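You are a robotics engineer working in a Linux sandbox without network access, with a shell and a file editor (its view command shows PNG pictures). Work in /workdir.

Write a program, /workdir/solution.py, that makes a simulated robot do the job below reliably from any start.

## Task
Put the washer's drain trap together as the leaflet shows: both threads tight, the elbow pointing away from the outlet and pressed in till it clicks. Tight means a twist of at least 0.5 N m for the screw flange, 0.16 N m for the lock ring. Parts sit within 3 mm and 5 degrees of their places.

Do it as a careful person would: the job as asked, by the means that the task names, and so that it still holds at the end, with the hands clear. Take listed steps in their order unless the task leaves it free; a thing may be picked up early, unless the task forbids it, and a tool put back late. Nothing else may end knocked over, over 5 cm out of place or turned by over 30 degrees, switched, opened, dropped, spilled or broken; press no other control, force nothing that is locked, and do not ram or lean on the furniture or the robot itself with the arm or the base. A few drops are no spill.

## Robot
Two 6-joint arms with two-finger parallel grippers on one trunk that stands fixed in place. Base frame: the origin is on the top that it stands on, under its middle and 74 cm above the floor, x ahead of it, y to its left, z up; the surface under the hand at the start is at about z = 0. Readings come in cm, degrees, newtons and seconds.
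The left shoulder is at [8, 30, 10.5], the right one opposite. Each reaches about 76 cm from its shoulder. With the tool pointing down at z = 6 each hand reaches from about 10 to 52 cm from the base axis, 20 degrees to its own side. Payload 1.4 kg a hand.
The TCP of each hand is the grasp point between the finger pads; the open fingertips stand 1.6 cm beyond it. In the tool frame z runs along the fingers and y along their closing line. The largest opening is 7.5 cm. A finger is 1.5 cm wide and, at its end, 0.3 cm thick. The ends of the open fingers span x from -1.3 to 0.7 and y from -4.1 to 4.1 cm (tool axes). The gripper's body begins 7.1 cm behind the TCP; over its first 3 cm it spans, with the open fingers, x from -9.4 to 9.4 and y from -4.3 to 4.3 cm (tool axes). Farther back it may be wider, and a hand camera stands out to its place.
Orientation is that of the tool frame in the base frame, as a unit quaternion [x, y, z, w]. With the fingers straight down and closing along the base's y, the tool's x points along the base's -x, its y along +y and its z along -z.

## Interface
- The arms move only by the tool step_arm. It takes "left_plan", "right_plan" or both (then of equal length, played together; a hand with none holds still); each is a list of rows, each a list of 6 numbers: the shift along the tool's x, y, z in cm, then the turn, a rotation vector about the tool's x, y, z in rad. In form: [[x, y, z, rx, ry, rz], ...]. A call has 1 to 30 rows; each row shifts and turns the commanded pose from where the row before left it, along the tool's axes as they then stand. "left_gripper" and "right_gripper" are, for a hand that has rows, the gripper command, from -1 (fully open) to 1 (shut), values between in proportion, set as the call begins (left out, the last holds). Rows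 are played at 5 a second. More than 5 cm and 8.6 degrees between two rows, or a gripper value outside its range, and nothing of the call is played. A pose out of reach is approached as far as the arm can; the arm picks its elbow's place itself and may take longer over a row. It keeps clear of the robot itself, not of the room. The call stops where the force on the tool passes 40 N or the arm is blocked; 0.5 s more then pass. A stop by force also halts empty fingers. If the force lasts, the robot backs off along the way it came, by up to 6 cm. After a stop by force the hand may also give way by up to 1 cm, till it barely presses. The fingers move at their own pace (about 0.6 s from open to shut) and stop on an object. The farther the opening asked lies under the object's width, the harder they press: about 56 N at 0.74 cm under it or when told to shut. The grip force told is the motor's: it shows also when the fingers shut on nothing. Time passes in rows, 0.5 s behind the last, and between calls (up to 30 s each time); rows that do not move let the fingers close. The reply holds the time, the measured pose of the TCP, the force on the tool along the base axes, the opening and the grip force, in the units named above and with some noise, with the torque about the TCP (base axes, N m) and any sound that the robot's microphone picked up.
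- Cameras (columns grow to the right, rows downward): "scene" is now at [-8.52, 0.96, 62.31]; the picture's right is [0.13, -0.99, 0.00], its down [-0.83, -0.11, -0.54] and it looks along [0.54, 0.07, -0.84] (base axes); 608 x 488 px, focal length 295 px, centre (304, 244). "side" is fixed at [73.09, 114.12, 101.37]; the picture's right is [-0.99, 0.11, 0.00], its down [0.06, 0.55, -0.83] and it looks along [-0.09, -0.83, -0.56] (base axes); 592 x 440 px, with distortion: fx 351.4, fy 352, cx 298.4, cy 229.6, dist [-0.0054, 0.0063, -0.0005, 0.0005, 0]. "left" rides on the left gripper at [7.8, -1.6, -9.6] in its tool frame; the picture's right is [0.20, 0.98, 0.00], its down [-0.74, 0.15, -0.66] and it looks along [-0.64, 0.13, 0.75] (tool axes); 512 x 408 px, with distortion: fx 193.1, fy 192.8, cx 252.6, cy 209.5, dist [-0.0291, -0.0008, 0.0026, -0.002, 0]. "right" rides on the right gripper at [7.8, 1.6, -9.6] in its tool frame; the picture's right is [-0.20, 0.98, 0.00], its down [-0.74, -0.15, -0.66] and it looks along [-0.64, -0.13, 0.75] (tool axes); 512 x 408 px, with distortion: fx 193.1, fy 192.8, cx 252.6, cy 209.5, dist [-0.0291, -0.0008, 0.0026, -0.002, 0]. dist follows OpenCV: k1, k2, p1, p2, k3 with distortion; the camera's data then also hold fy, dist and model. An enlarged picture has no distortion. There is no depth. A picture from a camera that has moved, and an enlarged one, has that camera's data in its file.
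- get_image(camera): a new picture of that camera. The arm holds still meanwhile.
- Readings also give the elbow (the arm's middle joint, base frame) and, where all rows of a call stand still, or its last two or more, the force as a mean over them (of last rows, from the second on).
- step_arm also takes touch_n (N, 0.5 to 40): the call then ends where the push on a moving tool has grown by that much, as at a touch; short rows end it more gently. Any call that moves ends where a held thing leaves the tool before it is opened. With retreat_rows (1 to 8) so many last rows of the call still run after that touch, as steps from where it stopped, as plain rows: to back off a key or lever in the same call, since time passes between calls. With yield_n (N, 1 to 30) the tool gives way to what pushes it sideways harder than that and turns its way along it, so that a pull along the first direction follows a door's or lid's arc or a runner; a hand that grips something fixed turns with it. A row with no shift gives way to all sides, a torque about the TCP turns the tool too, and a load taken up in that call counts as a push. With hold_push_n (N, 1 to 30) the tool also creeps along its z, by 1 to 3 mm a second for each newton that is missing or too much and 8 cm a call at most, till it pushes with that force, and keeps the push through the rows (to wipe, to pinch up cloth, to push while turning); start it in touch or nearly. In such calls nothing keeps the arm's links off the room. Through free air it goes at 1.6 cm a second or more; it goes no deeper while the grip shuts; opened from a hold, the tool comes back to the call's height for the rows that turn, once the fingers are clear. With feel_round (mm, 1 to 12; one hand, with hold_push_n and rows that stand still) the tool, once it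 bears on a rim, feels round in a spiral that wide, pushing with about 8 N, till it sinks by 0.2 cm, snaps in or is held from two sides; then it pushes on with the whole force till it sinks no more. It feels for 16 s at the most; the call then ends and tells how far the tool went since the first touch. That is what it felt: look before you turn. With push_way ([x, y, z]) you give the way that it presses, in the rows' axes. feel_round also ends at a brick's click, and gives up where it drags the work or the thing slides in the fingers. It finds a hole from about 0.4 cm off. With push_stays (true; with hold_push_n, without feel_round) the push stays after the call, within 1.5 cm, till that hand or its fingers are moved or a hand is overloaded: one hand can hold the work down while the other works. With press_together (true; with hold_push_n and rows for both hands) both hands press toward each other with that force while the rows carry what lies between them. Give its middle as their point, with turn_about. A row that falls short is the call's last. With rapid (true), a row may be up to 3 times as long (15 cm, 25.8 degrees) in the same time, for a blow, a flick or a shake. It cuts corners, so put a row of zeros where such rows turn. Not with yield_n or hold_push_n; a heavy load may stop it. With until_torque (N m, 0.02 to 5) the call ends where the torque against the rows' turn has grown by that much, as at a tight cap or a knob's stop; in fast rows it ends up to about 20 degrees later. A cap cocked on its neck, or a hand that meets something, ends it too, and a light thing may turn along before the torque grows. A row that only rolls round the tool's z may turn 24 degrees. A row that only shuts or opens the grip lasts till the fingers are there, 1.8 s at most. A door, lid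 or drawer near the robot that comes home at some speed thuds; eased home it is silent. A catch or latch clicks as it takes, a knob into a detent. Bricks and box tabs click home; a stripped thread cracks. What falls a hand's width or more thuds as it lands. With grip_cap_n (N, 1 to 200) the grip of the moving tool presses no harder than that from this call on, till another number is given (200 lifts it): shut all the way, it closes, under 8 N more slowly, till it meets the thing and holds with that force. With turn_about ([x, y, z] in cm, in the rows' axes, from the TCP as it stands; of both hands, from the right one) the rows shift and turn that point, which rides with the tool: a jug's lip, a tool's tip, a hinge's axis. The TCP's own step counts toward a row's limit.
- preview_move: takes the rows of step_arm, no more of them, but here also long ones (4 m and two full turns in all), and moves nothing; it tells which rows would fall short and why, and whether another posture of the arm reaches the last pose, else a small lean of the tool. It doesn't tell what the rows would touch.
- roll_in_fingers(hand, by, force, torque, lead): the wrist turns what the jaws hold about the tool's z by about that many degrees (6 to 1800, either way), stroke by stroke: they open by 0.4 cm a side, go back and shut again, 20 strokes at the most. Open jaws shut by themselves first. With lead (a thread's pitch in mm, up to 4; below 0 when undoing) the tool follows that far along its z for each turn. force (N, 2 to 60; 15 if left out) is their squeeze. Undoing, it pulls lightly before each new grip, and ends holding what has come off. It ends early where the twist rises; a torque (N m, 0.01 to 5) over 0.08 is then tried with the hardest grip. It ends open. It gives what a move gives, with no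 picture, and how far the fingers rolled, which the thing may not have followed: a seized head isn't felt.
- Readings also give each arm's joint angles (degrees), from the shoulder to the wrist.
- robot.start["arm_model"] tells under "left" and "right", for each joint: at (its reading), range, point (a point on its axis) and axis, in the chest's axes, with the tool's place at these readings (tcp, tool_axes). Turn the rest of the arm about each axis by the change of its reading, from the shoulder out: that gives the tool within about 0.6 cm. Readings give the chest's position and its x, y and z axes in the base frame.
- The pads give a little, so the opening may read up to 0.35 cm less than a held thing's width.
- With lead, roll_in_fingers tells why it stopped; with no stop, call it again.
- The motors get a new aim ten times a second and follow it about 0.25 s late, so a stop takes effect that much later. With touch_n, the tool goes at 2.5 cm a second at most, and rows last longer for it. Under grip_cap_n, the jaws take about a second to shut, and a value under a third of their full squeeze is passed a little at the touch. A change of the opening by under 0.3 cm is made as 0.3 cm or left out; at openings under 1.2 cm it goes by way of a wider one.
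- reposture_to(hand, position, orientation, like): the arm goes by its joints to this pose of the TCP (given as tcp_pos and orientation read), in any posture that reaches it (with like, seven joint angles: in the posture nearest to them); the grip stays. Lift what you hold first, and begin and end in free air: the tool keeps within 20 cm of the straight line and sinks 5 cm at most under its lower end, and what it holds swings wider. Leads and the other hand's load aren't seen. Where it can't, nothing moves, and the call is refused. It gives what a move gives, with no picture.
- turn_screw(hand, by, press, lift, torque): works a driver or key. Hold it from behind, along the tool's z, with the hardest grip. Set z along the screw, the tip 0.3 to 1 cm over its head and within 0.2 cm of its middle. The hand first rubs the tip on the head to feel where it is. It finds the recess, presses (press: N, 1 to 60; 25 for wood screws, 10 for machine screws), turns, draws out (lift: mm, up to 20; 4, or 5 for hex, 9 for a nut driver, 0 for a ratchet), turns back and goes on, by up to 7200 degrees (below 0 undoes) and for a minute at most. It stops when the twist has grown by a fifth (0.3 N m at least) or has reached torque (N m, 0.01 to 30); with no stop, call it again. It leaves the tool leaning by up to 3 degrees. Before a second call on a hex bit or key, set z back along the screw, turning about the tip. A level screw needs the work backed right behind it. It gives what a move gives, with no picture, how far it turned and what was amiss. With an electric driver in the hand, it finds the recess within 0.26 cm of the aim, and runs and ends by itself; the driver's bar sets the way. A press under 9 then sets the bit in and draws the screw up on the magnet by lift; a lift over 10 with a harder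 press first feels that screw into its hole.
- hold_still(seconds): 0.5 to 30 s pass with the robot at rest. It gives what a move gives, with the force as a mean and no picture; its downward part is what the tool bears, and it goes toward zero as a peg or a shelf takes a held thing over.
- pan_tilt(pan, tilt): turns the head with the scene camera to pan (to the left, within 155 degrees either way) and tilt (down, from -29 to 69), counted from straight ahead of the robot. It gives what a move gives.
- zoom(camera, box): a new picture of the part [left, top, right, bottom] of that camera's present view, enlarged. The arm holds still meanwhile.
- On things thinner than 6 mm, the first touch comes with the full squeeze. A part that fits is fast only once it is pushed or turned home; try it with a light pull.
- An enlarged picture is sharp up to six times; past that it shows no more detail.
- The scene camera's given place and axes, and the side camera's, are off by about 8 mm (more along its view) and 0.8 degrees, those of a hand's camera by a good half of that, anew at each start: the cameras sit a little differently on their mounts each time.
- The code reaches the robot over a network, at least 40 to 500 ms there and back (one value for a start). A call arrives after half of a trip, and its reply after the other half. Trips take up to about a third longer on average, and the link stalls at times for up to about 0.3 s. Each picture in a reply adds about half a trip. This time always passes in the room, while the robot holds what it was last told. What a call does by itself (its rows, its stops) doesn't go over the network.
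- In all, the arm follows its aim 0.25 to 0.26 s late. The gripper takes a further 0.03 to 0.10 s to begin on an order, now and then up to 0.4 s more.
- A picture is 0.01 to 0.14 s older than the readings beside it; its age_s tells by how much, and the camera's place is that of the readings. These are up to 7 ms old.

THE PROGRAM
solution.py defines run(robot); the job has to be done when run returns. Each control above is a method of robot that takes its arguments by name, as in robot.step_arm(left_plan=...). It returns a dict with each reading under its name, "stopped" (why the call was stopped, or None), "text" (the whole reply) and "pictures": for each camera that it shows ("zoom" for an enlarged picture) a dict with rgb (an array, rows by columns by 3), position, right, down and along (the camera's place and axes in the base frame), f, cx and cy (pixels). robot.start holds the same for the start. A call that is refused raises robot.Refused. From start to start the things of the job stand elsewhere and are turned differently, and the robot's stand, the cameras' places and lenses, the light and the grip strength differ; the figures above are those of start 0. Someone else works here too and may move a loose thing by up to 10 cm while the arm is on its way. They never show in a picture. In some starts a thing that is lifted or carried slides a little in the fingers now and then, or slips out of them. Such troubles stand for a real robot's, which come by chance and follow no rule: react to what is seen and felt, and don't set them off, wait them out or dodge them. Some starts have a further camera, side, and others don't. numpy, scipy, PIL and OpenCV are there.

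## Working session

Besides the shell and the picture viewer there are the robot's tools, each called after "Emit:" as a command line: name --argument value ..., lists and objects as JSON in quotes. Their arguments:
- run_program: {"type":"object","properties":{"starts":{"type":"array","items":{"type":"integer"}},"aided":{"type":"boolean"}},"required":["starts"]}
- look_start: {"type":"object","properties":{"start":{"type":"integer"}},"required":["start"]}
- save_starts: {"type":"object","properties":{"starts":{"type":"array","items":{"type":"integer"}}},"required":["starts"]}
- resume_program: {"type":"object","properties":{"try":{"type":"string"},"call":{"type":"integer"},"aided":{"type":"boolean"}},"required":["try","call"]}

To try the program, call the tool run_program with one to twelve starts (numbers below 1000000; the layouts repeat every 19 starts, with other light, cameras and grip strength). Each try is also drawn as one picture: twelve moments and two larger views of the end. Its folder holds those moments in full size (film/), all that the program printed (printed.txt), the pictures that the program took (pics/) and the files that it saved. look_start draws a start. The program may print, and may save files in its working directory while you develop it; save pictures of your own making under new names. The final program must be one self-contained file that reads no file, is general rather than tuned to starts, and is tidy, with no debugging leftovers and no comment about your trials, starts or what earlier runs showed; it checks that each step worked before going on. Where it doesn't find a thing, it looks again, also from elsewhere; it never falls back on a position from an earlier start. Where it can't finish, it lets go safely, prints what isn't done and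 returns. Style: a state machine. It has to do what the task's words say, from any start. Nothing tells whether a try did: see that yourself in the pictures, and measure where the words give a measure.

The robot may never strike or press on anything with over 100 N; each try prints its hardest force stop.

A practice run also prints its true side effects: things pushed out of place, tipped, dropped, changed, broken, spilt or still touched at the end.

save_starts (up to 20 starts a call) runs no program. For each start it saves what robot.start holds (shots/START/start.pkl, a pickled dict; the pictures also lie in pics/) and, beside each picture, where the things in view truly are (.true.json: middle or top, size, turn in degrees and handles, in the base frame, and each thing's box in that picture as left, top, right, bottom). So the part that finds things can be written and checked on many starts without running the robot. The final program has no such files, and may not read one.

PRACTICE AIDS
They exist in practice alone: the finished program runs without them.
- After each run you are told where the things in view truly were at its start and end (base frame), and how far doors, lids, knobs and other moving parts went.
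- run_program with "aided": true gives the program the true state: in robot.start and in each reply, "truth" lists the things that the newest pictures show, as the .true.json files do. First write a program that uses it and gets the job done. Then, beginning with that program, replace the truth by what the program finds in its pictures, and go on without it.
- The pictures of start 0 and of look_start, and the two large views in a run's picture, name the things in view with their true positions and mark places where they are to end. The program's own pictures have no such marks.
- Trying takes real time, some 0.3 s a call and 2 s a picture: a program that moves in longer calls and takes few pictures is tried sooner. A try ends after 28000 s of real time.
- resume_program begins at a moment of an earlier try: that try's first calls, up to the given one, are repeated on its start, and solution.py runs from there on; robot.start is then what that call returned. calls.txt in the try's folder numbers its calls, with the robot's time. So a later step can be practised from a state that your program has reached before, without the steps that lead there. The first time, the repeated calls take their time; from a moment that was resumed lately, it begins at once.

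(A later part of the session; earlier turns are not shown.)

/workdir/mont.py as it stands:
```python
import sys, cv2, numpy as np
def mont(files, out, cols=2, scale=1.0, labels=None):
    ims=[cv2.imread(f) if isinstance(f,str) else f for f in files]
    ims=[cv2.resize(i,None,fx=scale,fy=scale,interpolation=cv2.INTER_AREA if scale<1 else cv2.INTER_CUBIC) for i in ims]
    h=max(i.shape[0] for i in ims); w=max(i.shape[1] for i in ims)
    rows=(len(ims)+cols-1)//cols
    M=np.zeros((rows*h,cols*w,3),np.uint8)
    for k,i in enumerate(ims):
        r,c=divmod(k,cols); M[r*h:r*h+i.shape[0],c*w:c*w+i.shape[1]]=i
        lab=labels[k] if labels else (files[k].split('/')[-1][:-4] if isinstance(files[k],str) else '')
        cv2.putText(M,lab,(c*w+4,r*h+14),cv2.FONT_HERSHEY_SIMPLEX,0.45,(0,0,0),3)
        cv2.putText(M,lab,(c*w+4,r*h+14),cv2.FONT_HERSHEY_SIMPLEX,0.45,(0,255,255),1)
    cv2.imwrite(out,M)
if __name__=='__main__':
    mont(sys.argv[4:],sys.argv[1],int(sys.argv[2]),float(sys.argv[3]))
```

```bash
cd /workdir; cat lib/g_hands.py lib/h_job.py
```

```text
from f_scene import *


# ---------------------------------------------------------------------------------------------------------- handling

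YAWS = np.arange(-180, 180, 10) * DEG
SPARE = 1.6         # by how much the open fingers clear a part


class Missing(Trouble):
    """A part is not where it was believed to be."""


@dataclass
class Grasp:
    arm: Arm
    grip: Grip
    tool: np.ndarray        # in the part's frame

    def over(self, T, height):
        """The tool's pose for a part at T, drawn back as nearly upward as the fingers' plane allows."""
        tool = T @ self.tool
        return pose(p=np.multiply.outer(height, unit(Z - tool[:3, 1] * tool[2, 1]))) @ tool


def cramp(arm, tools):
    """A cost for tool poses that grows toward the joints' ends; infinite beyond them."""
    q = arm.joints_for(tools)
    margin = arm.chain.margin(q)
    return np.where(margin > 3 * DEG, np.maximum(15 * DEG - margin, 0) / (6 * DEG) + .3 * np.abs(q[..., 5]), np.inf)


class Hands(Scene):
    """Takes parts up, measures them and puts them down."""

    def see_part(self, views, part, guess, doubt, reach):
        found = locate(views, part, [guess], doubt, reach, .07, 1)
        return found if found.score > part.match - .07 and found.share > .15 else None

    # -- taking

    def yaw_for(self, arm, part, hold, width):
        """The best heading for building in a part that is held like that, or None."""
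        heights = np.array([[part.release], [part.entry + 2]])
        tools = shift(z=heights) @ spin(YAWS) @ inv(hold)
        costs = cramp(arm, tools).max(0)
        for k in np.argsort(costs)[:min(12, np.isfinite(costs).sum())]:
            q = arm.joints_for(tools[:, k])
            if self.clearance(arm, q[1:], width + .6, [part], False, False)[0] > 1:
                return YAWS[k]
        return None

    def grasps(self, part, T):
        """Ways to take a part at a pose so that it can be built in, best first."""
        options = []
        for arm in self.arms:
            for grip in part.grips:
                tools = T @ grip.tools
                costs = grip.costs + np.maximum(cramp(arm, tools), cramp(arm, shift(z=4.) @ tools))
                costs += max(norm(T[:3, 3] - arm.base) - 35, 0) / 20
                costs += 4 * np.abs(tools[:, 2, 1]) + np.where(tools[:, 2, 2] < -.35, 1 + tools[:, 2, 2], np.inf)
                usable = np.flatnonzero(np.isfinite(costs))
                if not len(usable):
                    continue
                places = shift(z=part.entry + 2) @ spin(YAWS[::2, None]) @ grip.tools[usable]
                costs = costs[usable] + cramp(arm, places).min(0)
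                options += [(cost, Grasp(arm, grip, grip.tools[k])) for cost, k in zip(costs, usable) if cost < np.inf]
        options.sort(key=lambda option: option[0])
        best = []
        for cost, grasp in options[:500]:
            if len(best) >= 4 and cost > best[3][0]:
                break
            room = self.room_for(grasp, part, T)
            if room > .1 and self.yaw_for(grasp.arm, part, inv(grasp.tool), grasp.grip.width) is not None:
                best = sorted(best + [(cost + 1.5 * max(1.2 - room, 0), grasp)], key=lambda option: option[0])
        return [grasp for _, grasp in best]

    def room_for(self, grasp, part, T):
        """The gap that a hand leaves to other things while it comes down on a part."""
        q = grasp.arm.joints_for(grasp.over(T, np.array([0, 1.5, 4])))
        if grasp.arm.chain.margin(q).min() < 1 * DEG:
            return -1.
        width = min(grasp.grip.width + SPARE, WIDEST)
        centres, radii = grasp.arm.balls(q, width)
        if (part.gap(apply(inv(T), centres.reshape(-1, 3))).reshape(len(q), -1) - radii).min() < .05:
            return -1.
        return self.clearance(grasp.arm, q, width, [part], False, False).min()

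    def refresh(self, arm, part):
        """Measures a loose part against the hand that is about to take it."""
        guess = self.poses[part]
        view = self.snap(arm, apply(guess, part.centre), part.radius + 1.5)
        view.slack = ANCHORED_SLACK
        found = self.see_part([view], part, guess, spread([.3, .3, .15], 3 * DEG), 1.5)
        if not found:
            raise Missing('the %s is not where it was' % part.name)
        self.poses[part] = keep_heading(part, found.pose, guess)

    def approach(self, part):
        """Brings an open hand over a part."""
        for grasp in self.grasps(part, self.poses[part]):
            arm = grasp.arm
            heights = np.array([9., 7, 5.5, 4])
            q = arm.joints_for(grasp.over(self.poses[part], heights))
            usable = (arm.chain.margin(q) > 2 * DEG) & (self.clearance(arm, q, with_other=False) > .8)
            if usable.any():
                self.park(self.other(arm))
                way = self.route(arm, q[usable][0])
                if way is not None:
                    self.take(arm, way)
                    return grasp
        raise Trouble('no way to take the %s' % part.name)

    def seize(self, grasp, part):
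        """Comes down on a part, shuts the fingers on it and checks their width."""
        arm = grasp.arm
        arm.glide(grasp.over(self.poses[part], 3.), opening=min(grasp.grip.width + SPARE, WIDEST))
        self.refresh(arm, part)
        T = self.poses[part]
        if self.room_for(grasp, part, T) < 0:
            raise Trouble('no room for the fingers at the %s' % part.name)
        arm.glide(grasp.over(T, 1.6), .7)
        arm.settle(grasp.over(T, 1.6), grasp.grip.centre, .15)
        arm.glide(grasp.over(T, .45), .4)
        arm.settle(grasp.over(T, 0), grasp.grip.centre)
        if norm(arm.tool[:3, 3] - grasp.over(T, 0)[:3, 3]) > .4:
            raise Trouble('the fingers did not get round the %s' % part.name)
        arm.grip(0, part.force)
        if abs(arm.width - grasp.grip.width + .15) > .45:
            raise Trouble('the fingers did not take the %s' % part.name)
        arm.load, arm.hold = part, inv(arm.tool) @ self.poses.pop(part)

    def feel(self, arm):
        """Finds how the part sits in the fingers."""
        part, guess = arm.load, arm.tool @ arm.hold
        view = self.snap(arm, apply(guess, part.centre), part.radius + 1)
        view.slack = ANCHORED_SLACK
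        found = self.see_part([view], part, guess, spread(.25, np.array([3, 8, 3]) * DEG, arm.tool[:3, :3]), 1.)
        if not found:
            raise Missing('the %s is not in the fingers' % part.name)
        arm.hold = inv(arm.tool) @ keep_heading(part, found.pose, guess)

    # -- measuring at the trap

    def anchored(self, arm, point, radius):
        """A view of the trap whose camera pose is set right by the trap's own edges."""
        low = np.array([0, 0, 7.])
        view = self.snap(arm, (point + low) / 2, max(7.5, norm(point - low) / 2 + radius))
        trap = Shape(STATION, *[Placed(part, self.poses[part]) for part in self.built])
        riding = [(shape, T) for shape, T in view.blockers if shape is not STATION and shape not in self.built]
        view.blockers, view.slack = riding, spread(.01, .05 * DEG)
        doubt = spread(.3, 1 * DEG)
        found = locate([view], trap, [np.eye(4)], doubt, 1., .08, 0, point)
        if found.score < .4:
            view.blockers, view.slack = self.blockers(), doubt
            return view
        view.camera = inv(found.pose) @ view.camera
        view.slack = inv(found.information + inv(doubt)) + ANCHORED_SLACK
        view.blockers = self.blockers()
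        k = self.arms.index(arm)
        view.blockers[k] = view.blockers[k][0], inv(found.pose) @ view.blockers[k][1]
        return view

    def measure(self, part, guess, doubt, reach=.8):
        """The pose of a part at the trap, from both hands' cameras; None if they don't show it there."""
        point = apply(guess, part.centre)
        views = [self.anchored(arm, point, part.radius) for arm in self.arms if self.faces(arm, point)]
        found = self.see_part(views, part, guess, doubt, reach) if views else None
        return found and keep_heading(part, found.pose, guess)

    @staticmethod
    def faces(arm, point):
        local = apply(inv(arm.tool @ arm.mount), point)
        return 4 < local[2] < 35 and abs(local[0]) < local[2] and abs(local[1]) < .85 * local[2]

    def watch(self, arm, height, elevation=25 * DEG):
        """Has the other arm look at the trap from the side."""
        watcher, point = self.other(arm), np.array([0, 0, height])
        beside = heading_of((arm.tool @ arm.mount)[:3, 3]) + np.pi / 2 * np.sign(arm.chain.base[1])
        return self.aim(watcher, point, 26, elevation, beside, radius=4, of=self.built + [STATION], room=2.)


def keep_heading(part, T, like):
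    """The pose of a round part, turned about its axis to be nearest to another pose."""
    if part is ELBOW:
        return T
    R = T[:3, :3].T @ like[:3, :3]
    return T @ spin(np.arctan2(R[1, 0] - R[0, 1], R[0, 0] + R[1, 1]))
from g_hands import *


# --------------------------------------------------------------------------------------------------------------- job

class Job(Hands):
    """The state machine. Each state is a method that returns the next one."""

    def __init__(self, robot):
        super().__init__(robot)
        self.arm, self.grasp, self.yaw = None, None, 0.

    @property
    def part(self):
        return PARTS[len(self.built)]

    def start(self):
        for arm in self.arms:
            arm.glide(pose(turn(1, -15 * DEG) @ arm.tool[:3, :3], arm.tool[:3, 3] + [-3, 0, 7]), 2.)
        for arm in self.arms:
            self.find_mount(arm)
        self.park(self.arms[1])
        self.find_station(self.arms[0])
        for arm in self.arms:
            self.learn(arm)
            self.park(arm)
        return self.look_round

    def look_round(self):
        self.survey(PARTS)
        return self.pick

    def find_again(self):
        arm, part = self.arm, self.part
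        last = apply(self.poses.pop(part), part.centre)
        arm.glide(shift(z=max(13 - arm.tool[2, 3], 1)) @ arm.tool, 1.5)
        self.keep_above = 11.
        if self.aim(arm, last, 30, 70 * DEG, radius=8, of=[STATION] + PARTS):
            self.search(part, [self.snap(arm, last, 18)])
        if part not in self.poses:
            self.survey([part])
        self.keep_above = 0.
        return self.pick

    def pick(self):
        part = self.part
        self.grasp = self.approach(part)
        self.arm = arm = self.grasp.arm
        try:
            self.refresh(arm, part)
            self.seize(self.grasp, part)
        except Missing:
            return self.find_again
        arm.glide(shift(z=3.5) @ arm.tool, .7)
        self.feel(arm)
        return self.carry

    def tool_for(self, height):
        return shift(z=height) @ spin(self.yaw) @ inv(self.arm.hold)

    def carry(self):
        arm, part = self.arm, self.part
        self.yaw = self.yaw_for(arm, part, arm.hold, arm.width)
        self.travel(arm, arm.joints_for(self.tool_for(part.entry + 2)))
        self.feel(arm)
        self.watch(arm, part.entry)
        return self.align

    def gauge(self):
        arm = self.arm
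        found = self.measure(self.part, arm.tool @ arm.hold, spread(.2, 2 * DEG))
        if found is None:
            raise Missing('the %s is not in the fingers' % self.part.name)
        arm.hold = inv(arm.tool) @ found
        return found

    def align(self):
        part = self.part
        for _ in range(6):
            T = self.gauge()
            if T[2, 3] < part.entry + .8 and norm(T[:2, 3]) < .1 and tilt_of(T) < 1.5 * DEG:
                break
            self.move_to(part.entry + .45)
        return self.insert

    def move_to(self, height, within=.07):
        arm = self.arm
        if (arm.tool @ arm.hold)[2, 3] > height + .9:
            arm.glide(self.tool_for(height + .4), .5, arm.hold[:3, 3])
        arm.settle(self.tool_for(height), arm.hold[:3, 3], within, .25)

    def insert(self):
        arm, part = self.arm, self.part
        if part is CUP:
            self.move_to(part.release + 1.3)
            self.gauge()
            self.move_to(part.release + .7)
        elif part is not GASKET:
            arm.glide(self.tool_for(max(part.entry - .8, part.release - .3)), .3, touching=True)
            if self.gauge()[2, 3] > part.entry - .25:
                arm.glide(shift(z=.7) @ arm.tool, .4)
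                return self.align
        if (arm.tool @ arm.hold)[2, 3] > part.release + .15:
            arm.glide(self.tool_for(part.release - .1), .4, touching=True)
            self.gauge()
        return self.let_go

    def let_go(self):
        arm, part = self.arm, self.part
        T = arm.tool @ arm.hold
        arm.relax()
        arm.grip(WIDEST if part.twist else arm.width + .8)
        self.poses[part], arm.load = shift(z=T[2, 3] if part.twist else part.seat) @ spin(self.yaw), None
        return self.screw if part.twist else self.withdraw

    def sweep(self, height):
        """The pitch that allows the widest stroke round a part on the trap, and that stroke's headings."""
        arm, part = self.arm, self.part
        headings, best = heading_of(-arm.base) + np.arange(90, -91, -3) * DEG, (0., [])
        for pitch in np.array([22, 27, 17, 32]) * DEG:
            q = arm.joints_for(shift(z=height) @ part.grips[0].tool(headings, pitch))
            free = arm.chain.margin(q) > 5 * DEG
            free[free] = self.clearance(arm, q[free], WIDEST, [part]) > .4
            for run in np.split(np.arange(len(free)), np.flatnonzero(~free)):
                if free[run].sum() > len(best[1]) + 3:
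                    best = pitch, headings[run[free[run]]]
        return best

    def screw(self):
        arm, part = self.arm, self.part
        grip, height, turned = part.grips[0], self.poses[part][2, 3], 0.
        self.park(self.other(arm))
        pitch, headings = self.sweep(height)
        for _ in range(16):
            level = max(height - .2 * turned / (2 * np.pi), part.seat)
            now = heading_of(arm.tool[:3, 1]) - np.pi / 2
            back = np.linspace(headings.mean() + wrap(now - headings.mean()), headings[0], 14)[1:]
            first = shift(z=level) @ grip.tool(headings[0], pitch)
            arm.trace(shift(z=level + .1) @ grip.tool(back, pitch))
            arm.settle(first, grip.centre, .2, .25, 4)
            arm.grip(0, part.force)
            first = arm.tool
            stopped = arm.trace(spin(headings[1:] - headings[0]) @ first, touching=True, until_torque=part.twist)
            turned -= twist_to(first, arm.tool, np.zeros(3))[5]
            if stopped:
                return self.tighten
            arm.relax()
            arm.grip(WIDEST)
        raise Trouble('the thread of the %s does not take' % part.name)

    def tighten(self):
        arm, part = self.arm, self.part
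        for _ in range(12):
            arm.lean(spin(-1 * DEG))
            if arm.reply[arm.side + '_torque'][2] > part.twist + .15:
                break
        arm.relax()
        arm.grip(WIDEST)
        self.poses[part] = shift(z=part.seat)
        return self.withdraw

    def withdraw(self):
        arm = self.arm
        arm.glide(shift(z=max(4., 12.5 - arm.tool[2, 3])) @ arm.tool, .7)
        return self.check

    def check(self):
        part = self.part
        self.poses[part] = self.measure(part, self.poses[part], spread(.2, 2 * DEG))
        self.built.append(part)
        return self.pick
```

```bash
cd /workdir; cat harness.py solution.py show.sh dev.py rec.py; cat runs/020_start0/solution.py 2>/dev/null | head -80; ls runs; ls runs/025_start0
```

```text
"dev harness: logs, checkpoints"
import os; os.environ['OMP_NUM_THREADS']='1'
import sys,pickle,time,json,traceback,re; sys.path[:0]=['/workdir/lib','/workdir']
import h_job,g_hands,f_scene,e_arm,c_vision
from h_job import *
import rec,dev
np.set_printoptions(suppress=True,linewidth=200,precision=2)
OUT=[None]; CTX={}
def say(*a): print(*a,file=OUT[0] or sys.stdout,flush=True)
def ps(T): return '(%.2f %.2f %.2f t%.1f@%.0f y%.0f)'%(*T[:3,3],tilt_of(T)/DEG,heading_of(T[:3,2])/DEG,heading_of(levelled(T)[:,0])/DEG)
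def calls(): 
    r=CTX.get('robot'); return (CTX.get('base',0)+len(r.log)-1) if isinstance(r,rec.Rec) else (CTX.get('base',0)+r.i if r else 0)
def truth(part):
    r=CTX.get('robot'); t=getattr(r,'__dict__',{}).get('truth',{})
    if rec.TRUE[part.name] not in t or 'trap board' not in t: return ''
    B=np.array(t['trap board']['centre'])*[1,1,0]+[2,0,0]; x=t[rec.TRUE[part.name]]
    return 'TRUE %s t%s y%s'%(np.array(x['centre'])-B,x['tilt'],x['yaw'])
_send=Arm.send
def send(self,commands,opening=None,**o):
    r=_send(self,commands,opening,**o); R=self.reply; s=self.side
    extra=[l for l in R['text'].split('\n') if not re.match(r'(t:|left_|right_|chest|head|left joints|right joints|truth)',l)]
    if CTX.get('verbose',1): say('  #%d %s n%d %s%s tool%s w%.2f g%.0f F%s M%s %s'%(calls(),s[0],len(commands),'' if opening is None else 'open%.1f '%opening,o or '',ps(self.tool),self.width,R[s+'_grasp_force'],np.array(R[s+'_wrist_force']),np.array(R[s+'_torque']),' | '.join(extra)[:400]))
    return r
Arm.send=send
_locate=c_vision.locate
def locate(views,shape,guesses,*a,**k):
    t=time.process_time(); f=_locate(views,shape,guesses,*a,**k); nm=getattr(shape,'name','station')
    say('  #%d fit %s v%d s%.2f e%.0f sh%.2f %s c%s from%s %s'%(calls(),nm,len(views),f.score,f.evidence,f.share,ps(f.pose),apply(f.pose,shape.centre) if nm!='station' else '',ps(guesses[0]),truth(shape) if nm!='station' else ''))
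    if CTX.get('draw',1) and (nm!='station' or CTX.get('draw')==2):
        os.makedirs('dbg',exist_ok=True); CTX['n']=CTX.get('n',0)+1
        for j,v in enumerate(views): cv2.imwrite('dbg/%04d_%03d_%s_%d.jpg'%(calls(),CTX['n'],nm.replace(' ',''),j),dev.draw(v,[(shape,f.pose)]))
    return f
for m in (f_scene,g_hands,h_job): m.locate=locate
def begin(robot,ck=None):
    OUT[0]=open('out.txt','w'); robot=rec.Rec(robot); CTX.update(robot=robot,base=0)
    if ck is None: J=Job(robot); return J,J.start
    x=rec.load(ck,robot); CTX['base'],J=x[:2]
    if len(x)==2: J.__class__=Job; J.arm=J.grasp=None; J.yaw=0.; return J,J.pick
    robot.truth.update(x[3])
    if J.grasp is not None: J.grasp.grip=min((g for p in PARTS for g in p.grips),key=lambda g:abs(g.width-J.grasp.grip.width)+norm(g.centre-J.grasp.grip.centre))
    return J,getattr(J,x[2])
def mark(J,state):
    r=CTX['robot']; name=J.part.name.replace(' ','') if len(J.built)<8 else 'end'
    say('== #%d %s %s cpu%.0f'%(calls(),name,state.__name__,time.process_time()))
    rec.dump((calls(),J,state.__name__,r.truth),'ck_%04d_%s_%s.pkl'%(calls(),name,state.__name__),r)
def drive(J,state,until=lambda J,s:False):
    try:
        while state:
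            mark(J,state)
            if until(J,state): break
            state=state()
    except Exception: say(traceback.format_exc())
    return state
def report(J):
    r=CTX['robot']; t=r.truth
    if 'trap board' not in t: return
    B=np.array(t['trap board']['centre'])*[1,1,0]+[2,0,0]
    say('REPORT','; '.join(p.name+(' --' if p not in J.poses else ' %.2f t%d/%d'%(norm(apply(J.poses[p],p.centre)+B-t[rec.TRUE[p.name]]['centre']),tilt_of(J.poses[p])/DEG,t[rec.TRUE[p.name]]['tilt'])) for p in PARTS),'cpu%.0f'%time.process_time())
def end(): CTX['robot'].save()
import sys; sys.path.insert(0,'/workdir')
from harness import *
def run(robot):
    J,s=begin(robot,'/workdir/runs/020_start0/ck_0279_flange_insert.pkl')
    drive(J,s,lambda J,s: J.part is RING and s.__name__=='screw' or calls()>800); report(J)
    end()
#!/bin/bash
# show.sh RUN [from] : condensed log (drops single settle steps and station fits)
grep -v 'fit station' runs/$1/out.txt | awk -v f=${2:-0} '{n=$0; sub(/^[^#]*#/,"",n); n+=0; if (n>=f || n==0) print}' | awk '{ if ($0 ~ / n1  tool/ && $0 !~ /\] [a-z]/) {c++; last=$0} else { if (c) print last " (x" c ")"; c=0; print } }' | cut -c1-${3:-210}
import sys,pickle; sys.path[:0]=['/workdir/lib','/workdir']
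from d_things import *
from mont import mont
np.set_printoptions(suppress=True,linewidth=170,precision=2)
def draw(view, items, scale=1, gamma=.8):
    im=cv2.cvtColor(np.clip(view.image,0,255).astype(np.uint8),cv2.COLOR_RGB2BGR); im=(255*(im/255.)**gamma).astype(np.uint8); im=cv2.resize(im,None,fx=scale,fy=scale,interpolation=cv2.INTER_CUBIC)
    for k,(sh,T) in enumerate(items):
        for u in Outline(view,sh,T).pixels: cv2.circle(im,tuple((((u+.5)*scale-.5)*16).round().astype(int)),12,[(255,0,255),(0,255,255),(255,255,0)][k%3],-1,cv2.LINE_AA,4)
    return im
def tpose(t,shape):
    "upright truth -> pose"
    return shift(*(np.array(t['centre'])-shape.centre))
"dev: records calls; replays them offline"
import pickle,copy
class Rec:
    def __init__(s,robot): s.r=robot; s.start=robot.start; s.Refused=robot.Refused; s.log=[('start',{},robot.start)]; s.truth={}; s.see(robot.start)
    def see(s,r):
        for t in r.get('truth') or []: s.truth[t['name']]=t
    def __getattr__(s,n):
        f=getattr(s.r,n)
        def g(**k):
            r=f(**k); s.log.append((n,k,r)); s.see(r); return r
        return g
    def save(s): pickle.dump(s.log,open('log.pkl','wb'))
class Replay:
    class Refused(Exception): pass
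    def __init__(s,path): s.log=pickle.load(open(path,'rb')); s.start=s.log[0][2]; s.i=0
    def __getattr__(s,n):
        def g(**k):
            s.i+=1; e=s.log[s.i]; assert e[0]==n,(s.i,e[0],n); return e[2]
        return g
def names():
    import d_things,f_scene
    return {k:v for m in (d_things,f_scene) for k,v in vars(m).items() if isinstance(v,d_things.Shape)}
def dump(obj,path,robot=None):
    N={id(v):k for k,v in names().items()}; N[id(robot)]='robot'
    class P(pickle.Pickler):
        def persistent_id(s,o): return N.get(id(o)) if o is not None else None
    with open(path,'wb') as f: P(f).dump(obj)
def load(path,robot=None):
    N=names(); N['robot']=robot
    class U(pickle.Unpickler):
        def persistent_load(s,k): return N[k]
    return U(open(path,'rb')).load()
TRUE={'cup':'water seal cup','gasket':'flange gasket','flange':'screw flange','pipe':'odour pipe','basket':'lint basket','lock ring':'lock ring','bush':'rubber bush','elbow':'hose elbow'}
import sys; sys.path.insert(0,'/workdir')
from harness import *
def nudge_gasket(J,T):
    low=unit(T[:3,2]*[1,1,0])
    opts=[]
    for arm in J.arms:
        for grip in GASKET.grips:
            tools=shift(z=GASKET.seat-.5)@grip.tools
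            mid=apply(tools,grip.centre)
            off=np.abs(wrap(heading_of(mid)-heading_of(low)))
            tools=pose(p=low*1.5)@tools
            cost=grip.costs+cramp(arm,shift(z=3.)@tools)+cramp(arm,tools)+off/(8*DEG)+2*(arm is not J.arm)
            opts+=[(cost[k],arm,tools[k],grip) for k in np.argsort(cost)[:5]]
    c,arm,tool,grip=min(opts,key=lambda o:o[0]); say('nudge',c,arm.side,ps(tool),low)
    arm.grip(0.,10); J.park(J.other(arm))
    J.travel(arm,arm.joints_for(shift(z=3.)@tool))
    v=J.anchored(arm,np.array([0,0,10.]),5.7); fix=v.camera@inv(arm.tool@arm.mount); say('fix',ps(fix))
    tool=inv(fix)@tool
    arm.glide(shift(z=.4)@tool,.5); arm.settle(tool,grip.centre,.2,.2)
    arm.glide(pose(p=-low*1.15)@tool,.3,touching=True)
    arm.glide(tool,.5); arm.glide(shift(z=4.)@tool,1.)
def run(robot):
    J,s=begin(robot,'/workdir/runs/018_start0/ck_0222_gasket_check.pkl')
    try:
        T=pose(rot([0,-.03,0]),(0,0,10))
        nudge_gasket(J,T)
    except Exception: say(traceback.format_exc())
    drive(J,s,lambda J,s: J.part is FLANGE and s.__name__=='insert'); report(J)
    end()
001_start0
003_start0
004_start0
004_start11
004_start4
005_start0
006_start0
007_start10
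007_start13
007_start8
008_start0
008_start3
009_start0
009_start12
009_start3
009_start8
010_start0
010_start12
010_start15
010_start3
010_start6
010_start8
011_start0
012_start0
013_start0
014_start0
015_start0
016_start0
016_start12
016_start15
016_start3
016_start6
016_start8
017_start0
018_start0
019_start0
020_start0
021_start0
022_start0
023_start0
024_start0
025_start0
calls.txt
ck_0279_flange_insert.pkl
ck_0282_flange_let_go.pkl
ck_0284_flange_screw.pkl
ck_0338_flange_tighten.pkl
ck_0346_flange_withdraw.pkl
ck_0347_flange_check.pkl
ck_0348_pipe_pick.pkl
ck_0373_pipe_carry.pkl
ck_0377_pipe_align.pkl
ck_0396_pipe_insert.pkl
ck_0402_pipe_let_go.pkl
ck_0404_pipe_withdraw.pkl
ck_0405_pipe_check.pkl
ck_0407_basket_pick.pkl
ck_0422_basket_carry.pkl
ck_0427_basket_align.pkl
ck_0473_basket_insert.pkl
ck_0479_basket_let_go.pkl
ck_0481_basket_withdraw.pkl
ck_0482_basket_check.pkl
ck_0484_lockring_pick.pkl
ck_0502_lockring_carry.pkl
ck_0507_lockring_align.pkl
ck_0563_lockring_insert.pkl
ck_0569_lockring_let_go.pkl
ck_0571_lockring_screw.pkl
dbg
film
film.png
log.pkl
out.txt
pics
printed.txt
solution.py
```

```bash
cd /workdir; ./show.sh 025_start0 340 230 | cut -c1-230 | head -150; ls runs/001_start0/pics | head -30; cat runs/025_start0/printed.txt | tail -20
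```

```text
  #340 r n3  tool(-0.18 -0.54 13.05 t151.2@78 y77) w5.43 g33 F[5.2 2.6 3.7] M[-0.17  0.37  0.37] 
  #341 r n3  tool(-0.16 -0.54 13.05 t151.2@79 y77) w5.43 g34 F[4.1 3.9 4. ] M[-0.17  0.42  0.55] 
  #342 r n3  tool(-0.14 -0.55 13.05 t151.2@78 y76) w5.43 g34 F[4.9 2.5 3.5] M[-0.08  0.42  0.64] 
  #343 r n3  tool(-0.12 -0.54 13.04 t151.2@78 y76) w5.43 g34 F[3.4 1.1 2.6] M[-0.1  0.4  0.8] 
  #344 r n3  tool(-0.11 -0.54 13.03 t151.1@78 y76) w5.43 g34 F[5.4 2.1 3.1] M[-0.09  0.43  1.04] 
  #345 r n1  tool(-0.18 -0.57 13.01 t151.3@78 y76) w5.43 g34 F[3.1 2.  0.9] M[-0.05  0.31  0.21]  (x1)
  #346 r n1 open7.5  tool(-0.20 -0.55 13.02 t151.3@78 y76) w7.50 g0 F[-1.2 -1.9 -1. ] M[ 0.02 -0.01  0.04] 
== #346 flange withdraw cpu2
  #347 r n6  tool(-0.13 -0.42 17.12 t151.1@78 y76) w7.50 g0 F[-5.3 -5.4 -4.1] M[ 0.07 -0.04  0.01] 
== #347 flange check cpu2
  #348 fit flange v1 s0.44 e33 sh1.00 (-0.03 -0.14 8.95 t1.5@-101 y0) c[-0.04 -0.2  11.35] from(0.00 0.00 9.10 t0.0@0 y0) TRUE [ 0.   0.  11.5] t0 y-75.0
== #348 pipe pick cpu2
  #349 r n10  tool(3.30 -27.28 20.27 t143.7@11 y10) w7.50 g0 F[3.6 1.2 3.7] M[-0.03  0.05  0.04] 
  #350 fit pipe v1 s0.66 e69 sh0.98 (4.42 -27.37 0.96 t0.2@98 y-0) c[  4.42 -27.35   5.66] from(4.04 -27.22 0.83 t0.4@-2 y-0) TRUE [  4.  -27.3   5.6] t0 y-37.0
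  #351 r n7 open6.4  tool(3.89 -27.44 13.99 t143.3@10 y9) w6.38 g0 F[2.1 0.  1.9] M[0.01 0.1  0.09] 
  #352 fit pipe v1 s0.64 e58 sh1.00 (4.35 -27.34 0.93 t0.5@90 y-0) c[  4.35 -27.29   5.63] from(4.42 -27.37 0.96 t0.2@98 y-0) TRUE [  4.  -27.3   5.6] t0 y-37.0
  #353 r n3  tool(3.95 -27.37 12.71 t142.8@10 y9) w6.38 g0 F[ 2.6 -0.4  2.2] M[0.02 0.07 0.04] 
  #361 r n1  tool(3.79 -27.31 12.64 t142.9@10 y9) w6.38 g0 F[0.9 1.1 0.2] M[ 0.05 -0.02 -0.05]  (x8)
  #362 r n4  tool(3.97 -27.27 11.52 t142.9@10 y9) w6.38 g0 F[ 0.2 -0.4  2.8] M[-0.01  0.07  0.06] 
  #370 r n1  tool(3.84 -27.33 11.03 t143.3@10 y9) w6.38 g0 F[4.4 1.4 2.1] M[ 0.   -0.05 -0.03]  (x8)
  #371 r n4 open0.0 {'grip_cap_n': 20} tool(3.72 -27.36 11.02 t143.4@10 y9) w4.68 g16 F[3.6 2.3 1.4] M[-0.02 -0.01 -0.08] 
  #372 r n6  tool(3.94 -27.58 14.46 t143.8@9 y8) w4.68 g16 F[-0.4 -0.2 -3.1] M[ 0.   -0.09 -0.06] 
  #373 fit pipe v1 s0.53 e40 sh0.96 (4.37 -27.69 4.32 t1.3@68 y-0) c[  4.41 -27.6    9.02] from(4.52 -27.64 4.36 t1.0@71 y-0) TRUE [  4.1 -27.6   9.1] t1 y-37.0
== #373 pipe carry cpu3
  #374 r n15  tool(2.26 -3.59 26.71 t140.9@46 y46) w4.68 g17 F[-5.6 -4.3 -6.6] M[ 0.05 -0.09 -0.08] 
  #375 r n2  tool(-0.16 -0.32 25.88 t143.1@51 y51) w4.68 g17 F[-4.4 -5.1 -5.5] M[ 0.05 -0.09  0.01] 
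  #376 fit pipe v1 s0.54 e41 sh0.96 (0.10 0.09 15.74 t0.2@-10 y40) c[ 0.11  0.09 20.44] from(0.20 0.12 15.77 t0.1@-136 y40) TRUE [-0.2  0.  20.4] t0 y3.0
  #377 l n9  tool(-7.50 12.77 21.78 t130.2@-65 y-126) w0.06 g0 F[1.2 2.6 2.5] M[0.11 0.05 0.02] 
== #377 pipe align cpu3
  #379 fit pipe v2 s0.49 e33 sh0.95 (-0.26 -0.20 15.52 t0.9@-37 y40) c[-0.21 -0.24 20.22] from(0.10 0.09 15.74 t0.2@-10 y40) TRUE [-0.2 -0.1 20.4] t0 y3.0
  #380 r n2  tool(-0.34 -0.18 24.26 t145.3@51 y50) w4.68 g17 F[5.3 6.6 4.5] M[-0.05  0.09  0.05] 
  #388 r n1  tool(-0.07 0.15 24.78 t143.2@49 y48) w4.68 g17 F[-0.8 -1.4 -3.2] M[ 0.02 -0.01 -0.03]  (x8)
  #390 fit pipe v2 s0.46 e29 sh0.96 (0.28 0.23 14.61 t1.1@155 y40) c[ 0.21  0.27 19.31] from(0.16 0.25 14.51 t0.3@-157 y40) TRUE [ 0.2  0.5 19.6] t1 y3.0
  #394 r n1  tool(-0.30 0.05 24.82 t143.4@50 y48) w4.68 g17 F[2.2 2.4 1.2] M[-0.05  0.04 -0.1 ]  (x4)
  #396 fit pipe v2 s0.50 e34 sh0.95 (0.04 0.09 14.66 t0.6@160 y40) c[-0.    0.1  19.36] from(-0.02 -0.04 14.47 t1.2@128 y40) TRUE [ 0.   0.3 19.5] t1 y3.0
== #396 pipe insert cpu5
  #397 r n6  tool(-0.12 -0.04 22.82 t144.5@50 y49) w4.68 g16 F[4.1 5.9 4.6] M[-0.06  0.    0.01] 
  #399 fit pipe v2 s0.48 e31 sh0.90 (-0.07 -0.12 12.77 t1.4@52 y41) c[ 0.   -0.02 17.47] from(0.05 -0.14 12.63 t1.0@64 y41) TRUE [ 0.   0.2 17.5] t1 y3.0
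  #400 r n19  tool(-0.21 -0.19 15.59 t143.9@51 y51) w4.68 g16 F[4.1 4.6 3.3] M[-0.1   0.01  0.02] 
  #402 fit pipe v2 s0.46 e32 sh0.66 (-0.17 -0.21 5.54 t0.6@67 y41) c[-0.15 -0.16 10.24] from(-0.10 -0.17 5.55 t0.8@43 y41) TRUE [ 0.   0.1 10.3] t0 y3.0
== #402 pipe let_go cpu6
  #403 r n1  tool(-0.22 -0.21 15.64 t143.7@51 y50) w4.68 g16 F[ 0.   0.2 -1.4] M[ 0.01 -0.01 -0.04]  (x1)
  #404 r n1 open5.5  tool(-0.21 -0.20 15.61 t143.6@51 y50) w5.46 g0 F[-1.1 -0.3 -1.3] M[-0.01  0.01 -0.06] 
== #404 pipe withdraw cpu6
  #405 r n6  tool(-0.08 -0.05 19.97 t143.1@51 y50) w5.46 g0 F[-6.1 -6.3 -4.5] M[ 0.06 -0.03 -0.04] 
== #405 pipe check cpu6
  #407 fit pipe v2 s0.49 e55 sh0.73 (-0.00 0.09 5.34 t1.2@8 y40) c[ 0.09  0.11 10.04] from(0.00 0.00 5.35 t0.0@0 y40) TRUE [-0.1  0.1 10. ] t0 y3.0
== #407 basket pick cpu6
  #408 r n21  tool(-12.10 -43.67 30.16 t132.7@-20 y-23) w5.46 g0 F[0.6 0.  2.4] M[ 0.02 -0.06  0.04] 
  #409 l n7  tool(-12.18 12.48 14.85 t158.7@-24 y-26) w0.06 g0 F[ 2.8 -0.2  2.6] M[-0.02  0.1  -0.04] 
  #410 fit basket v1 s0.75 e62 sh0.94 (-11.21 13.10 0.72 t1.3@-85 y0) c[-11.21  13.04   3.37] from(-11.67 12.51 0.75 t1.1@-27 y0) TRUE [-11.5  12.5   3.6] t0 y-90.0
  #411 l n7 open5.5  tool(-11.71 13.13 8.71 t158.2@-18 y-16) w5.52 g0 F[-1.  -2.   1.9] M[-0.01  0.09  0.  ] 
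  #412 fit basket v1 s0.69 e50 sh0.93 (-11.36 12.54 0.70 t0.7@-25 y0) c[-11.33  12.53   3.35] from(-11.21 13.10 0.72 t1.3@-85 y0) TRUE [-11.5  12.5   3.6] t0 y-90.0
  #413 l n3  tool(-11.41 12.77 7.30 t157.8@-19 y-17) w5.52 g0 F[1.3 1.4 1.9] M[ 0.1   0.02 -0.01] 
  #415 l n1  tool(-11.87 12.64 6.91 t158.6@-21 y-23) w5.52 g0 F[ 1.1 -2.1  1.9] M[0.02 0.01 0.06]  (x2)
  #416 l n3  tool(-11.40 12.63 6.18 t158.0@-20 y-19) w5.52 g0 F[ 0.1 -0.4  1.9] M[ 0.    0.08 -0.02] 
  #419 l n1  tool(-11.76 12.67 5.48 t158.7@-19 y-17) w5.52 g0 F[1.9 0.8 2.6] M[0.01 0.09 0.02]  (x3)
  #420 l n4 open0.0 {'grip_cap_n': 12} tool(-11.78 12.68 5.36 t158.7@-19 y-17) w3.81 g15 F[ 1.3 -0.1  1.9] M[0.01 0.11 0.03] 
  #421 l n6  tool(-11.55 12.72 9.06 t157.9@-19 y-17) w3.81 g15 F[-0.8 -0.4 -3.4] M[-0.07 -0.03  0.02] 
  #422 fit basket v1 s0.51 e30 sh0.92 (-11.25 12.68 4.39 t0.7@-86 y-1) c[-11.24  12.64   7.04] from(-11.06 12.57 4.41 t0.4@-107 y-1) TRUE [-11.4  12.6   7.3] t1 y-91.0
== #422 basket carry cpu7
  #423 l n3  tool(-9.06 11.61 13.21 t152.4@-21 y-17) w3.81 g15 F[-0.7  2.7 -3. ] M[-0.1  -0.03  0.03] 
  #424 l n10  tool(-1.48 2.11 24.16 t152.1@-37 y-37) w3.81 g15 F[-3.   3.  -5.9] M[-0.05 -0.06  0.1 ] 
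  #425 l n2  tool(-0.06 0.53 21.37 t157.6@-39 y-37) w3.81 g16 F[-3.7  4.  -5.5] M[ 0.   -0.03  0.05] 
  #426 fit basket v1 s0.51 e31 sh0.92 (0.26 0.27 16.79 t0.1@-79 y-20) c[ 0.26  0.27 19.44] from(0.26 0.31 16.70 t0.5@-157 y-20) TRUE [ 0.1  0.4 19.7] t1 y-110.0
  #427 r n13  tool(-6.04 -11.51 24.18 t131.7@75 y99) w5.46 g0 F[-2.9 -1.8 -2.1] M[-0.09  0.08 -0.11] 
== #427 basket align cpu7
  #429 fit basket v2 s0.57 e35 sh0.92 (0.11 0.27 16.99 t0.6@86 y-20) c[ 0.11  0.3  19.64] from(0.26 0.27 16.79 t0.1@-79 y-20) TRUE [ 0.   0.3 19.8] t1 y-110.0
  #430 l n3  tool(0.02 0.27 20.37 t157.8@-37 y-33) w3.81 g14 F[ 5.2 -3.1  4.1] M[ 0.01  0.08 -0.1 ] 
  #431 l n1  tool(-0.22 0.01 19.92 t158.0@-38 y-34) w3.81 g15 F[ 3.9 -2.6  2.9] M[0.01 0.1  0.  ]  (x1)
  #433 fit basket v2 s0.58 e38 sh0.93 (0.15 -0.17 15.36 t1.0@-163 y-21) c[ 0.11 -0.19 18.01] from(-0.05 -0.04 15.34 t0.3@-93 y-21) TRUE [ 0.  -0.2 18.2] t2 y-111.0
  #441 l n1  tool(-0.20 0.02 19.89 t157.4@-37 y-32) w3.81 g15 F[ 2.9 -2.4  1.9] M[ 0.02 -0.03 -0.04]  (x8)
  #443 fit basket v2 s0.51 e30 sh0.93 (0.21 -0.29 15.28 t3.5@157 y-20) c[ 0.05 -0.23 17.92] from(0.11 -0.11 15.28 t1.3@-177 y-20) TRUE [ 0.  -0.2 18.1] t2 y-110.0
  #451 l n1  tool(-0.26 0.21 19.73 t158.3@-36 y-32) w3.81 g15 F[-3.2  1.8 -3.5] M[-0.02  0.03  0.04]  (x8)
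  #453 fit basket v2 s0.56 e35 sh0.92 (0.24 0.07 15.22 t1.0@146 y-19) c[ 0.2   0.09 17.87] from(0.02 -0.02 15.09 t2.6@160 y-19) TRUE [ 0.   0.1 18. ] t1 y-110.0
  #456 l n1  tool(-0.42 0.16 19.77 t158.4@-38 y-35) w3.81 g15 F[-1.7  0.9 -2.3] M[-0.04 -0.08  0.06]  (x3)
  #458 fit basket v2 s0.53 e32 sh0.92 (-0.25 -0.16 15.18 t2.0@155 y-19) c[-0.33 -0.12 17.83] from(0.00 0.02 15.22 t1.0@115 y-19) TRUE [-0.4  0.  18. ] t1 y-110.0
  #466 l n1  tool(-0.11 0.36 19.64 t159.2@-38 y-35) w3.81 g14 F[-2.9  2.4 -2.2] M[-0.02 -0.08  0.04]  (x8)
  #468 fit basket v2 s0.56 e35 sh0.91 (0.16 0.28 15.06 t0.5@6 y-19) c[ 0.19  0.28 17.71] from(-0.00 0.09 15.06 t1.2@158 y-19) TRUE [ 0.   0.2 17.9] t1 y-110.0
  #473 l n1  tool(-0.26 0.04 19.83 t158.9@-39 y-36) w3.81 g15 F[-1.8  1.9 -3. ] M[-0.05  0.    0.04]  (x5)
== #473 basket insert cpu11
  #474 l n5  tool(-0.08 0.07 18.64 t159.0@-36 y-31) w3.81 g15 F[ 6.4 -3.1  4. ] M[ 0.05  0.07 -0.09] 
  #476 fit basket v2 s0.58 e37 sh0.92 (0.40 0.05 14.08 t0.7@-94 y-20) c[ 0.4   0.01 16.73] from(0.25 0.04 14.08 t0.8@-116 y-20) TRUE [ 0.2 -0.1 16.9] t2 y-111.0
  #477 l n6  tool(-0.59 0.41 17.86 t157.0@-36 y-30) w3.81 g15 F[ 3.1 -0.2  7.2] M[ 0.02 -0.02 -0.11] 
  #479 fit basket v2 s0.48 e25 sh0.80 (-0.36 -0.04 13.25 t4.8@136 y-21) c[-0.52  0.12 15.89] from(-0.03 0.32 13.29 t1.7@171 y-21) TRUE [-0.2  0.1 16.1] t15 y-112.0
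== #479 basket let_go cpu12
  #480 l n1  tool(-0.65 0.35 17.77 t157.1@-36 y-31) w3.81 g15 F[-1.6  2.2 -0.1] M[-0.1  -0.04  0.03]  (x1)
  #481 l n1 open4.6  tool(-0.65 0.35 17.77 t157.1@-36 y-31) w4.59 g0 F[-0.4  1.7 -0.9] M[ 0.02  0.02 -0.03] 
== #481 basket withdraw cpu12
  #482 l n6  tool(-0.60 0.26 22.17 t156.0@-36 y-31) w4.59 g0 F[-4.2  3.  -4.2] M[-0.06 -0.05  0.07] 
== #482 basket check cpu12
  #484 fit basket v2 s0.41 e16 sh0.66 (0.05 -0.12 11.08 t0.2@107 y-20) c[ 0.04 -0.11 13.73] from(0.00 0.00 11.00 t0.0@0 y-20) TRUE [-0.4  0.3 15.6] t19 y-115.0
== #484 lockring pick cpu12
  #485 r n13  tool(-11.87 -43.78 30.24 t132.9@-19 y-22) w5.46 g0 F[0.2 0.5 2. ] M[-0.03 -0.09  0.03] 
  #486 l n14  tool(-14.83 26.20 12.72 t159.0@-36 y-32) w4.59 g0 F[ 1.1 -1.4  2.8] M[0.01 0.05 0.05] 
  #487 fit lock ring v1 s0.49 e39 sh1.00 (-14.71 25.47 1.11 t1.3@-47 y0) c[-14.68  25.44   2.8 ] from(-14.59 25.80 1.00 t1.2@-65 y-0) TRUE [-14.6  25.3   2.6] t0 y-96.0
  #488 l n7 open7.5  tool(-14.81 26.00 6.63 t158.9@-38 y-36) w7.50 g0 F[-0.7  1.1  2.1] M[0.06 0.11 0.01] 
  #489 fit lock ring v1 s0.48 e36 sh1.00 (-14.62 25.50 1.04 t1.1@-59 y-0) c[-14.6   25.48   2.74] from(-14.71 25.47 1.11 t1.3@-47 y0) TRUE [-14.6  25.3   2.6] t0 y-96.0
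  #490 l n3  tool(-14.66 25.92 5.15 t158.4@-38 y-35) w7.50 g0 F[-0.6  1.8  1.4] M[-0.02  0.06 -0.07] 
  #495 l n1  tool(-15.02 25.87 4.70 t159.2@-40 y-40) w7.50 g0 F[-1.9 -2.7 -2. ] M[ 0.09 -0.06  0.05]  (x5)
  #496 l n3  tool(-14.53 25.95 4.05 t158.2@-38 y-34) w7.50 g0 F[-0.5  1.1  2.6] M[-0.05  0.04 -0.05] 
  #499 l n1  tool(-15.00 25.79 3.10 t158.6@-39 y-37) w7.50 g0 F[0.3 0.8 3.4] M[0.01 0.05 0.01]  (x3)
  #500 l n4 open0.0 {'grip_cap_n': 25} tool(-15.02 25.79 3.06 t158.7@-39 y-38) w5.85 g21 F[-1.3 -1.3  2.2] M[ 0.07 -0.02  0.05] 
  #501 l n5  tool(-14.82 25.83 6.57 t158.4@-38 y-35) w5.85 g21 F[-0.1 -2.1 -3.7] M[-0.02 -0.07  0.09] 
  #502 fit lock ring v1 s0.43 e27 sh0.97 (-14.47 25.60 4.51 t1.0@-68 y-0) c[-14.46  25.57   6.21] from(-14.40 25.56 4.56 t1.2@-89 y-0) TRUE [-14.4  25.5   6.2] t0 y-96.0
== #502 lockring carry cpu13
  #503 l n4  tool(-11.02 27.89 11.25 t150.9@-17 y7) w5.85 g21 F[-0.5 -0.7 -2.1] M[-0.07  0.05 -0.04] 
  #504 l n20  tool(2.08 3.24 29.04 t135.1@-36 y-36) w5.85 g21 F[-3.4  1.9 -4.8] M[-0.03 -0.1  -0.07] 
  #505 l n6  tool(-0.02 0.28 19.09 t156.5@-39 y-37) w5.85 g21 F[0.7 1.2 1.4] M[-0.09 -0.04  0.02] 
  #506 fit lock ring v1 s0.45 e29 sh0.96 (0.36 -0.00 16.98 t0.9@140 y-0) c[ 0.34  0.02 18.68] from(0.35 -0.01 17.04 t1.0@147 y-0) TRUE [ 0.2  0.1 18.7] t1 y-96.0
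  #507 r n12  tool(-3.35 -12.76 21.49 t129.8@77 y131) w5.46 g0 F[ 0.7 -0.5  1.6] M[-0.1  -0.03 -0.04] 
== #507 lockring align cpu14
  #509 fit lock ring v2 s0.45 e23 sh0.96 (0.13 0.09 16.77 t1.3@-178 y-0) c[ 0.09  0.09 18.47] from(0.36 -0.00 16.98 t0.9@140 y-0) TRUE [ 0.1  0.3 18.6] t1 y-96.0
  #510 l n3  tool(-0.21 0.51 18.21 t157.8@-38 y-36) w5.85 g22 F[-1.4 -0.7  4.8] M[ 0.06  0.   -0.05] 
  #518 l n1  tool(-0.15 0.54 18.07 t158.5@-39 y-36) w5.85 g21 F[-4.5  4.   2.9] M[0.09 0.1  0.02]  (x8)
  #520 fit lock ring v2 s0.41 e21 sh0.96 (0.11 0.19 15.89 t1.1@-107 y-1) c[ 0.1   0.16 17.59] from(0.03 0.25 15.86 t1.1@-108 y-1) TRUE [ 0.2  0.3 17.7] t1 y-97.0
  #528 l n1  tool(-0.10 0.60 17.99 t158.7@-39 y-35) w5.85 g21 F[-1.6  2.   6.2] M[0.13 0.11 0.06]  (x8)
  #530 fit lock ring v2 s0.42 e21 sh0.96 (0.16 0.30 15.80 t1.5@-102 y-2) c[ 0.15  0.26 17.5 ] from(0.12 0.30 15.80 t1.5@-106 y-2) TRUE [ 0.2  0.4 17.6] t1 y-98.0
  #538 l n1  tool(-0.16 0.56 17.95 t158.9@-39 y-36) w5.85 g21 F[-2.5  3.   4. ] M[0.05 0.05 0.03]  (x8)
  #540 fit lock ring v2 s0.42 e22 sh0.96 (0.12 0.29 15.77 t1.6@-76 y-1) c[ 0.13  0.25 17.47] from(0.06 0.27 15.74 t1.3@-86 y-1) TRUE [ 0.2  0.4 17.6] t2 y-97.0
  #548 l n1  tool(-0.32 0.34 17.72 t158.6@-42 y-43) w5.85 g21 F[ 2.9 -3.2  2.9] M[0.01 0.09 0.03]  (x8)
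  #550 fit lock ring v2 s0.43 e23 sh0.97 (-0.09 0.01 15.59 t1.3@-18 y-1) c[-0.06  0.   17.29] from(-0.14 0.08 15.50 t1.2@-21 y-1) TRUE [ 0.1  0.  17.3] t1 y-95.0
  #558 l n1  tool(-0.15 0.28 17.38 t158.2@-41 y-40) w5.80 g21 F[ 1.6 -0.1 -0.6] M[-0.03  0.01  0.02]  (x8)
  #560 fit lock ring v2 s0.48 e30 sh0.96 (0.21 -0.13 15.24 t0.7@-77 y-1) c[ 0.21 -0.15 16.94] from(0.08 -0.02 15.25 t0.9@-44 y-1) TRUE [ 0.3 -0.1 17. ] t1 y-95.0
  #563 l n1  tool(-0.28 0.36 17.48 t158.1@-41 y-39) w5.80 g21 F[ 3.2 -3.3  2. ] M[-0.04 -0.04  0.06]  (x3)
== #563 lockring insert cpu17
  #564 l n5  tool(-0.22 0.31 16.21 t157.9@-40 y-39) w5.80 g21 F[ 3.9 -3.5  3.9] M[ 0.01  0.1  -0.1 ] 
  #566 fit lock ring v2 s0.45 e28 sh0.96 (0.17 -0.09 14.10 t0.2@-84 y-1) c[ 0.17 -0.1  15.8 ] from(0.07 -0.06 14.08 t0.5@-94 y-1) TRUE [ 0.2 -0.1 15.9] t0 y-94.0
  #567 l n4  tool(-0.19 0.41 16.01 t156.4@-39 y-37) w5.80 g22 F[ 4.  -2.6  6.9] M[ 0.07  0.19 -0.07] 
  #569 fit lock ring v2 s0.44 e27 sh0.96 (0.23 -0.06 13.93 t1.4@149 y-0) c[ 0.19 -0.04 15.63] from(0.19 -0.02 13.92 t1.3@153 y-0) TRUE [ 0.2  0.  15.6] t1 y-93.0
== #569 lockring let_go cpu18
  #570 l n1  tool(-0.20 0.43 15.96 t156.3@-39 y-37) w5.80 g21 F[-2.2  2.1 -3.2] M[-0.04 -0.04 -0.02]  (x1)
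  #571 l n1 open7.5  tool(-0.20 0.43 15.96 t156.3@-39 y-37) w7.50 g0 F[-0.6  0.2 -0.9] M[-0.01  0.04  0.  ] 
== #571 lockring screw cpu18
REPORT cup 0.15 t0/0; gasket 0.21 t0/0; flange 0.25 t1/0; pipe 0.22 t1/0; basket 0.27 t0/0; lock ring 0.33 t0/0; bush 0.07 t1/0; elbow 0.21 t96/97 cpu18
000_left.json
000_left.png
000_right.json
000_right.png
000_scene.json
000_scene.png
000_side.json
000_side.png
001_zoom.json
001_zoom.png
002_zoom.json
002_zoom.png
003_zoom.json
003_zoom.png
004_zoom.json
004_zoom.png
005_zoom.json
005_zoom.png
006_zoom.json
006_zoom.png
007_zoom.json
007_zoom.png
008_zoom.json
008_zoom.png
009_zoom.json
009_zoom.png
010_zoom.json
010_zoom.png
011_zoom.json
011_zoom.png
```

View /workdir/start0/pics/000_scene.png

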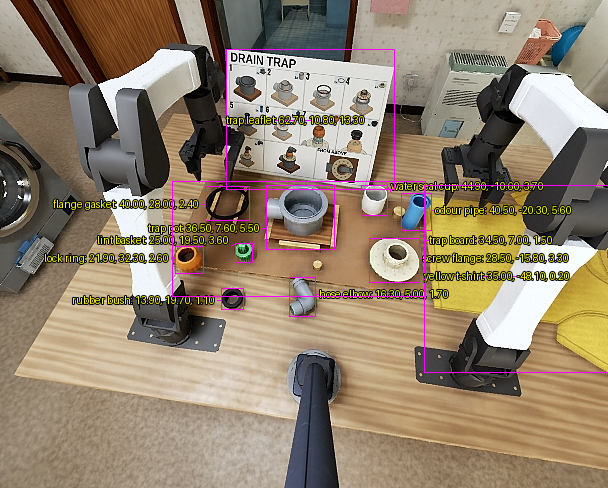

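```bash
cd /workdir; python mont.py tmp/m.png 3 0.8 runs/001_start0/pics/00[1-6]_zoom.png; python -c "
from PIL import Image; print(Image.open('/workdir/tmp/m.png').size)"
```

```text
(1458, 780)
```

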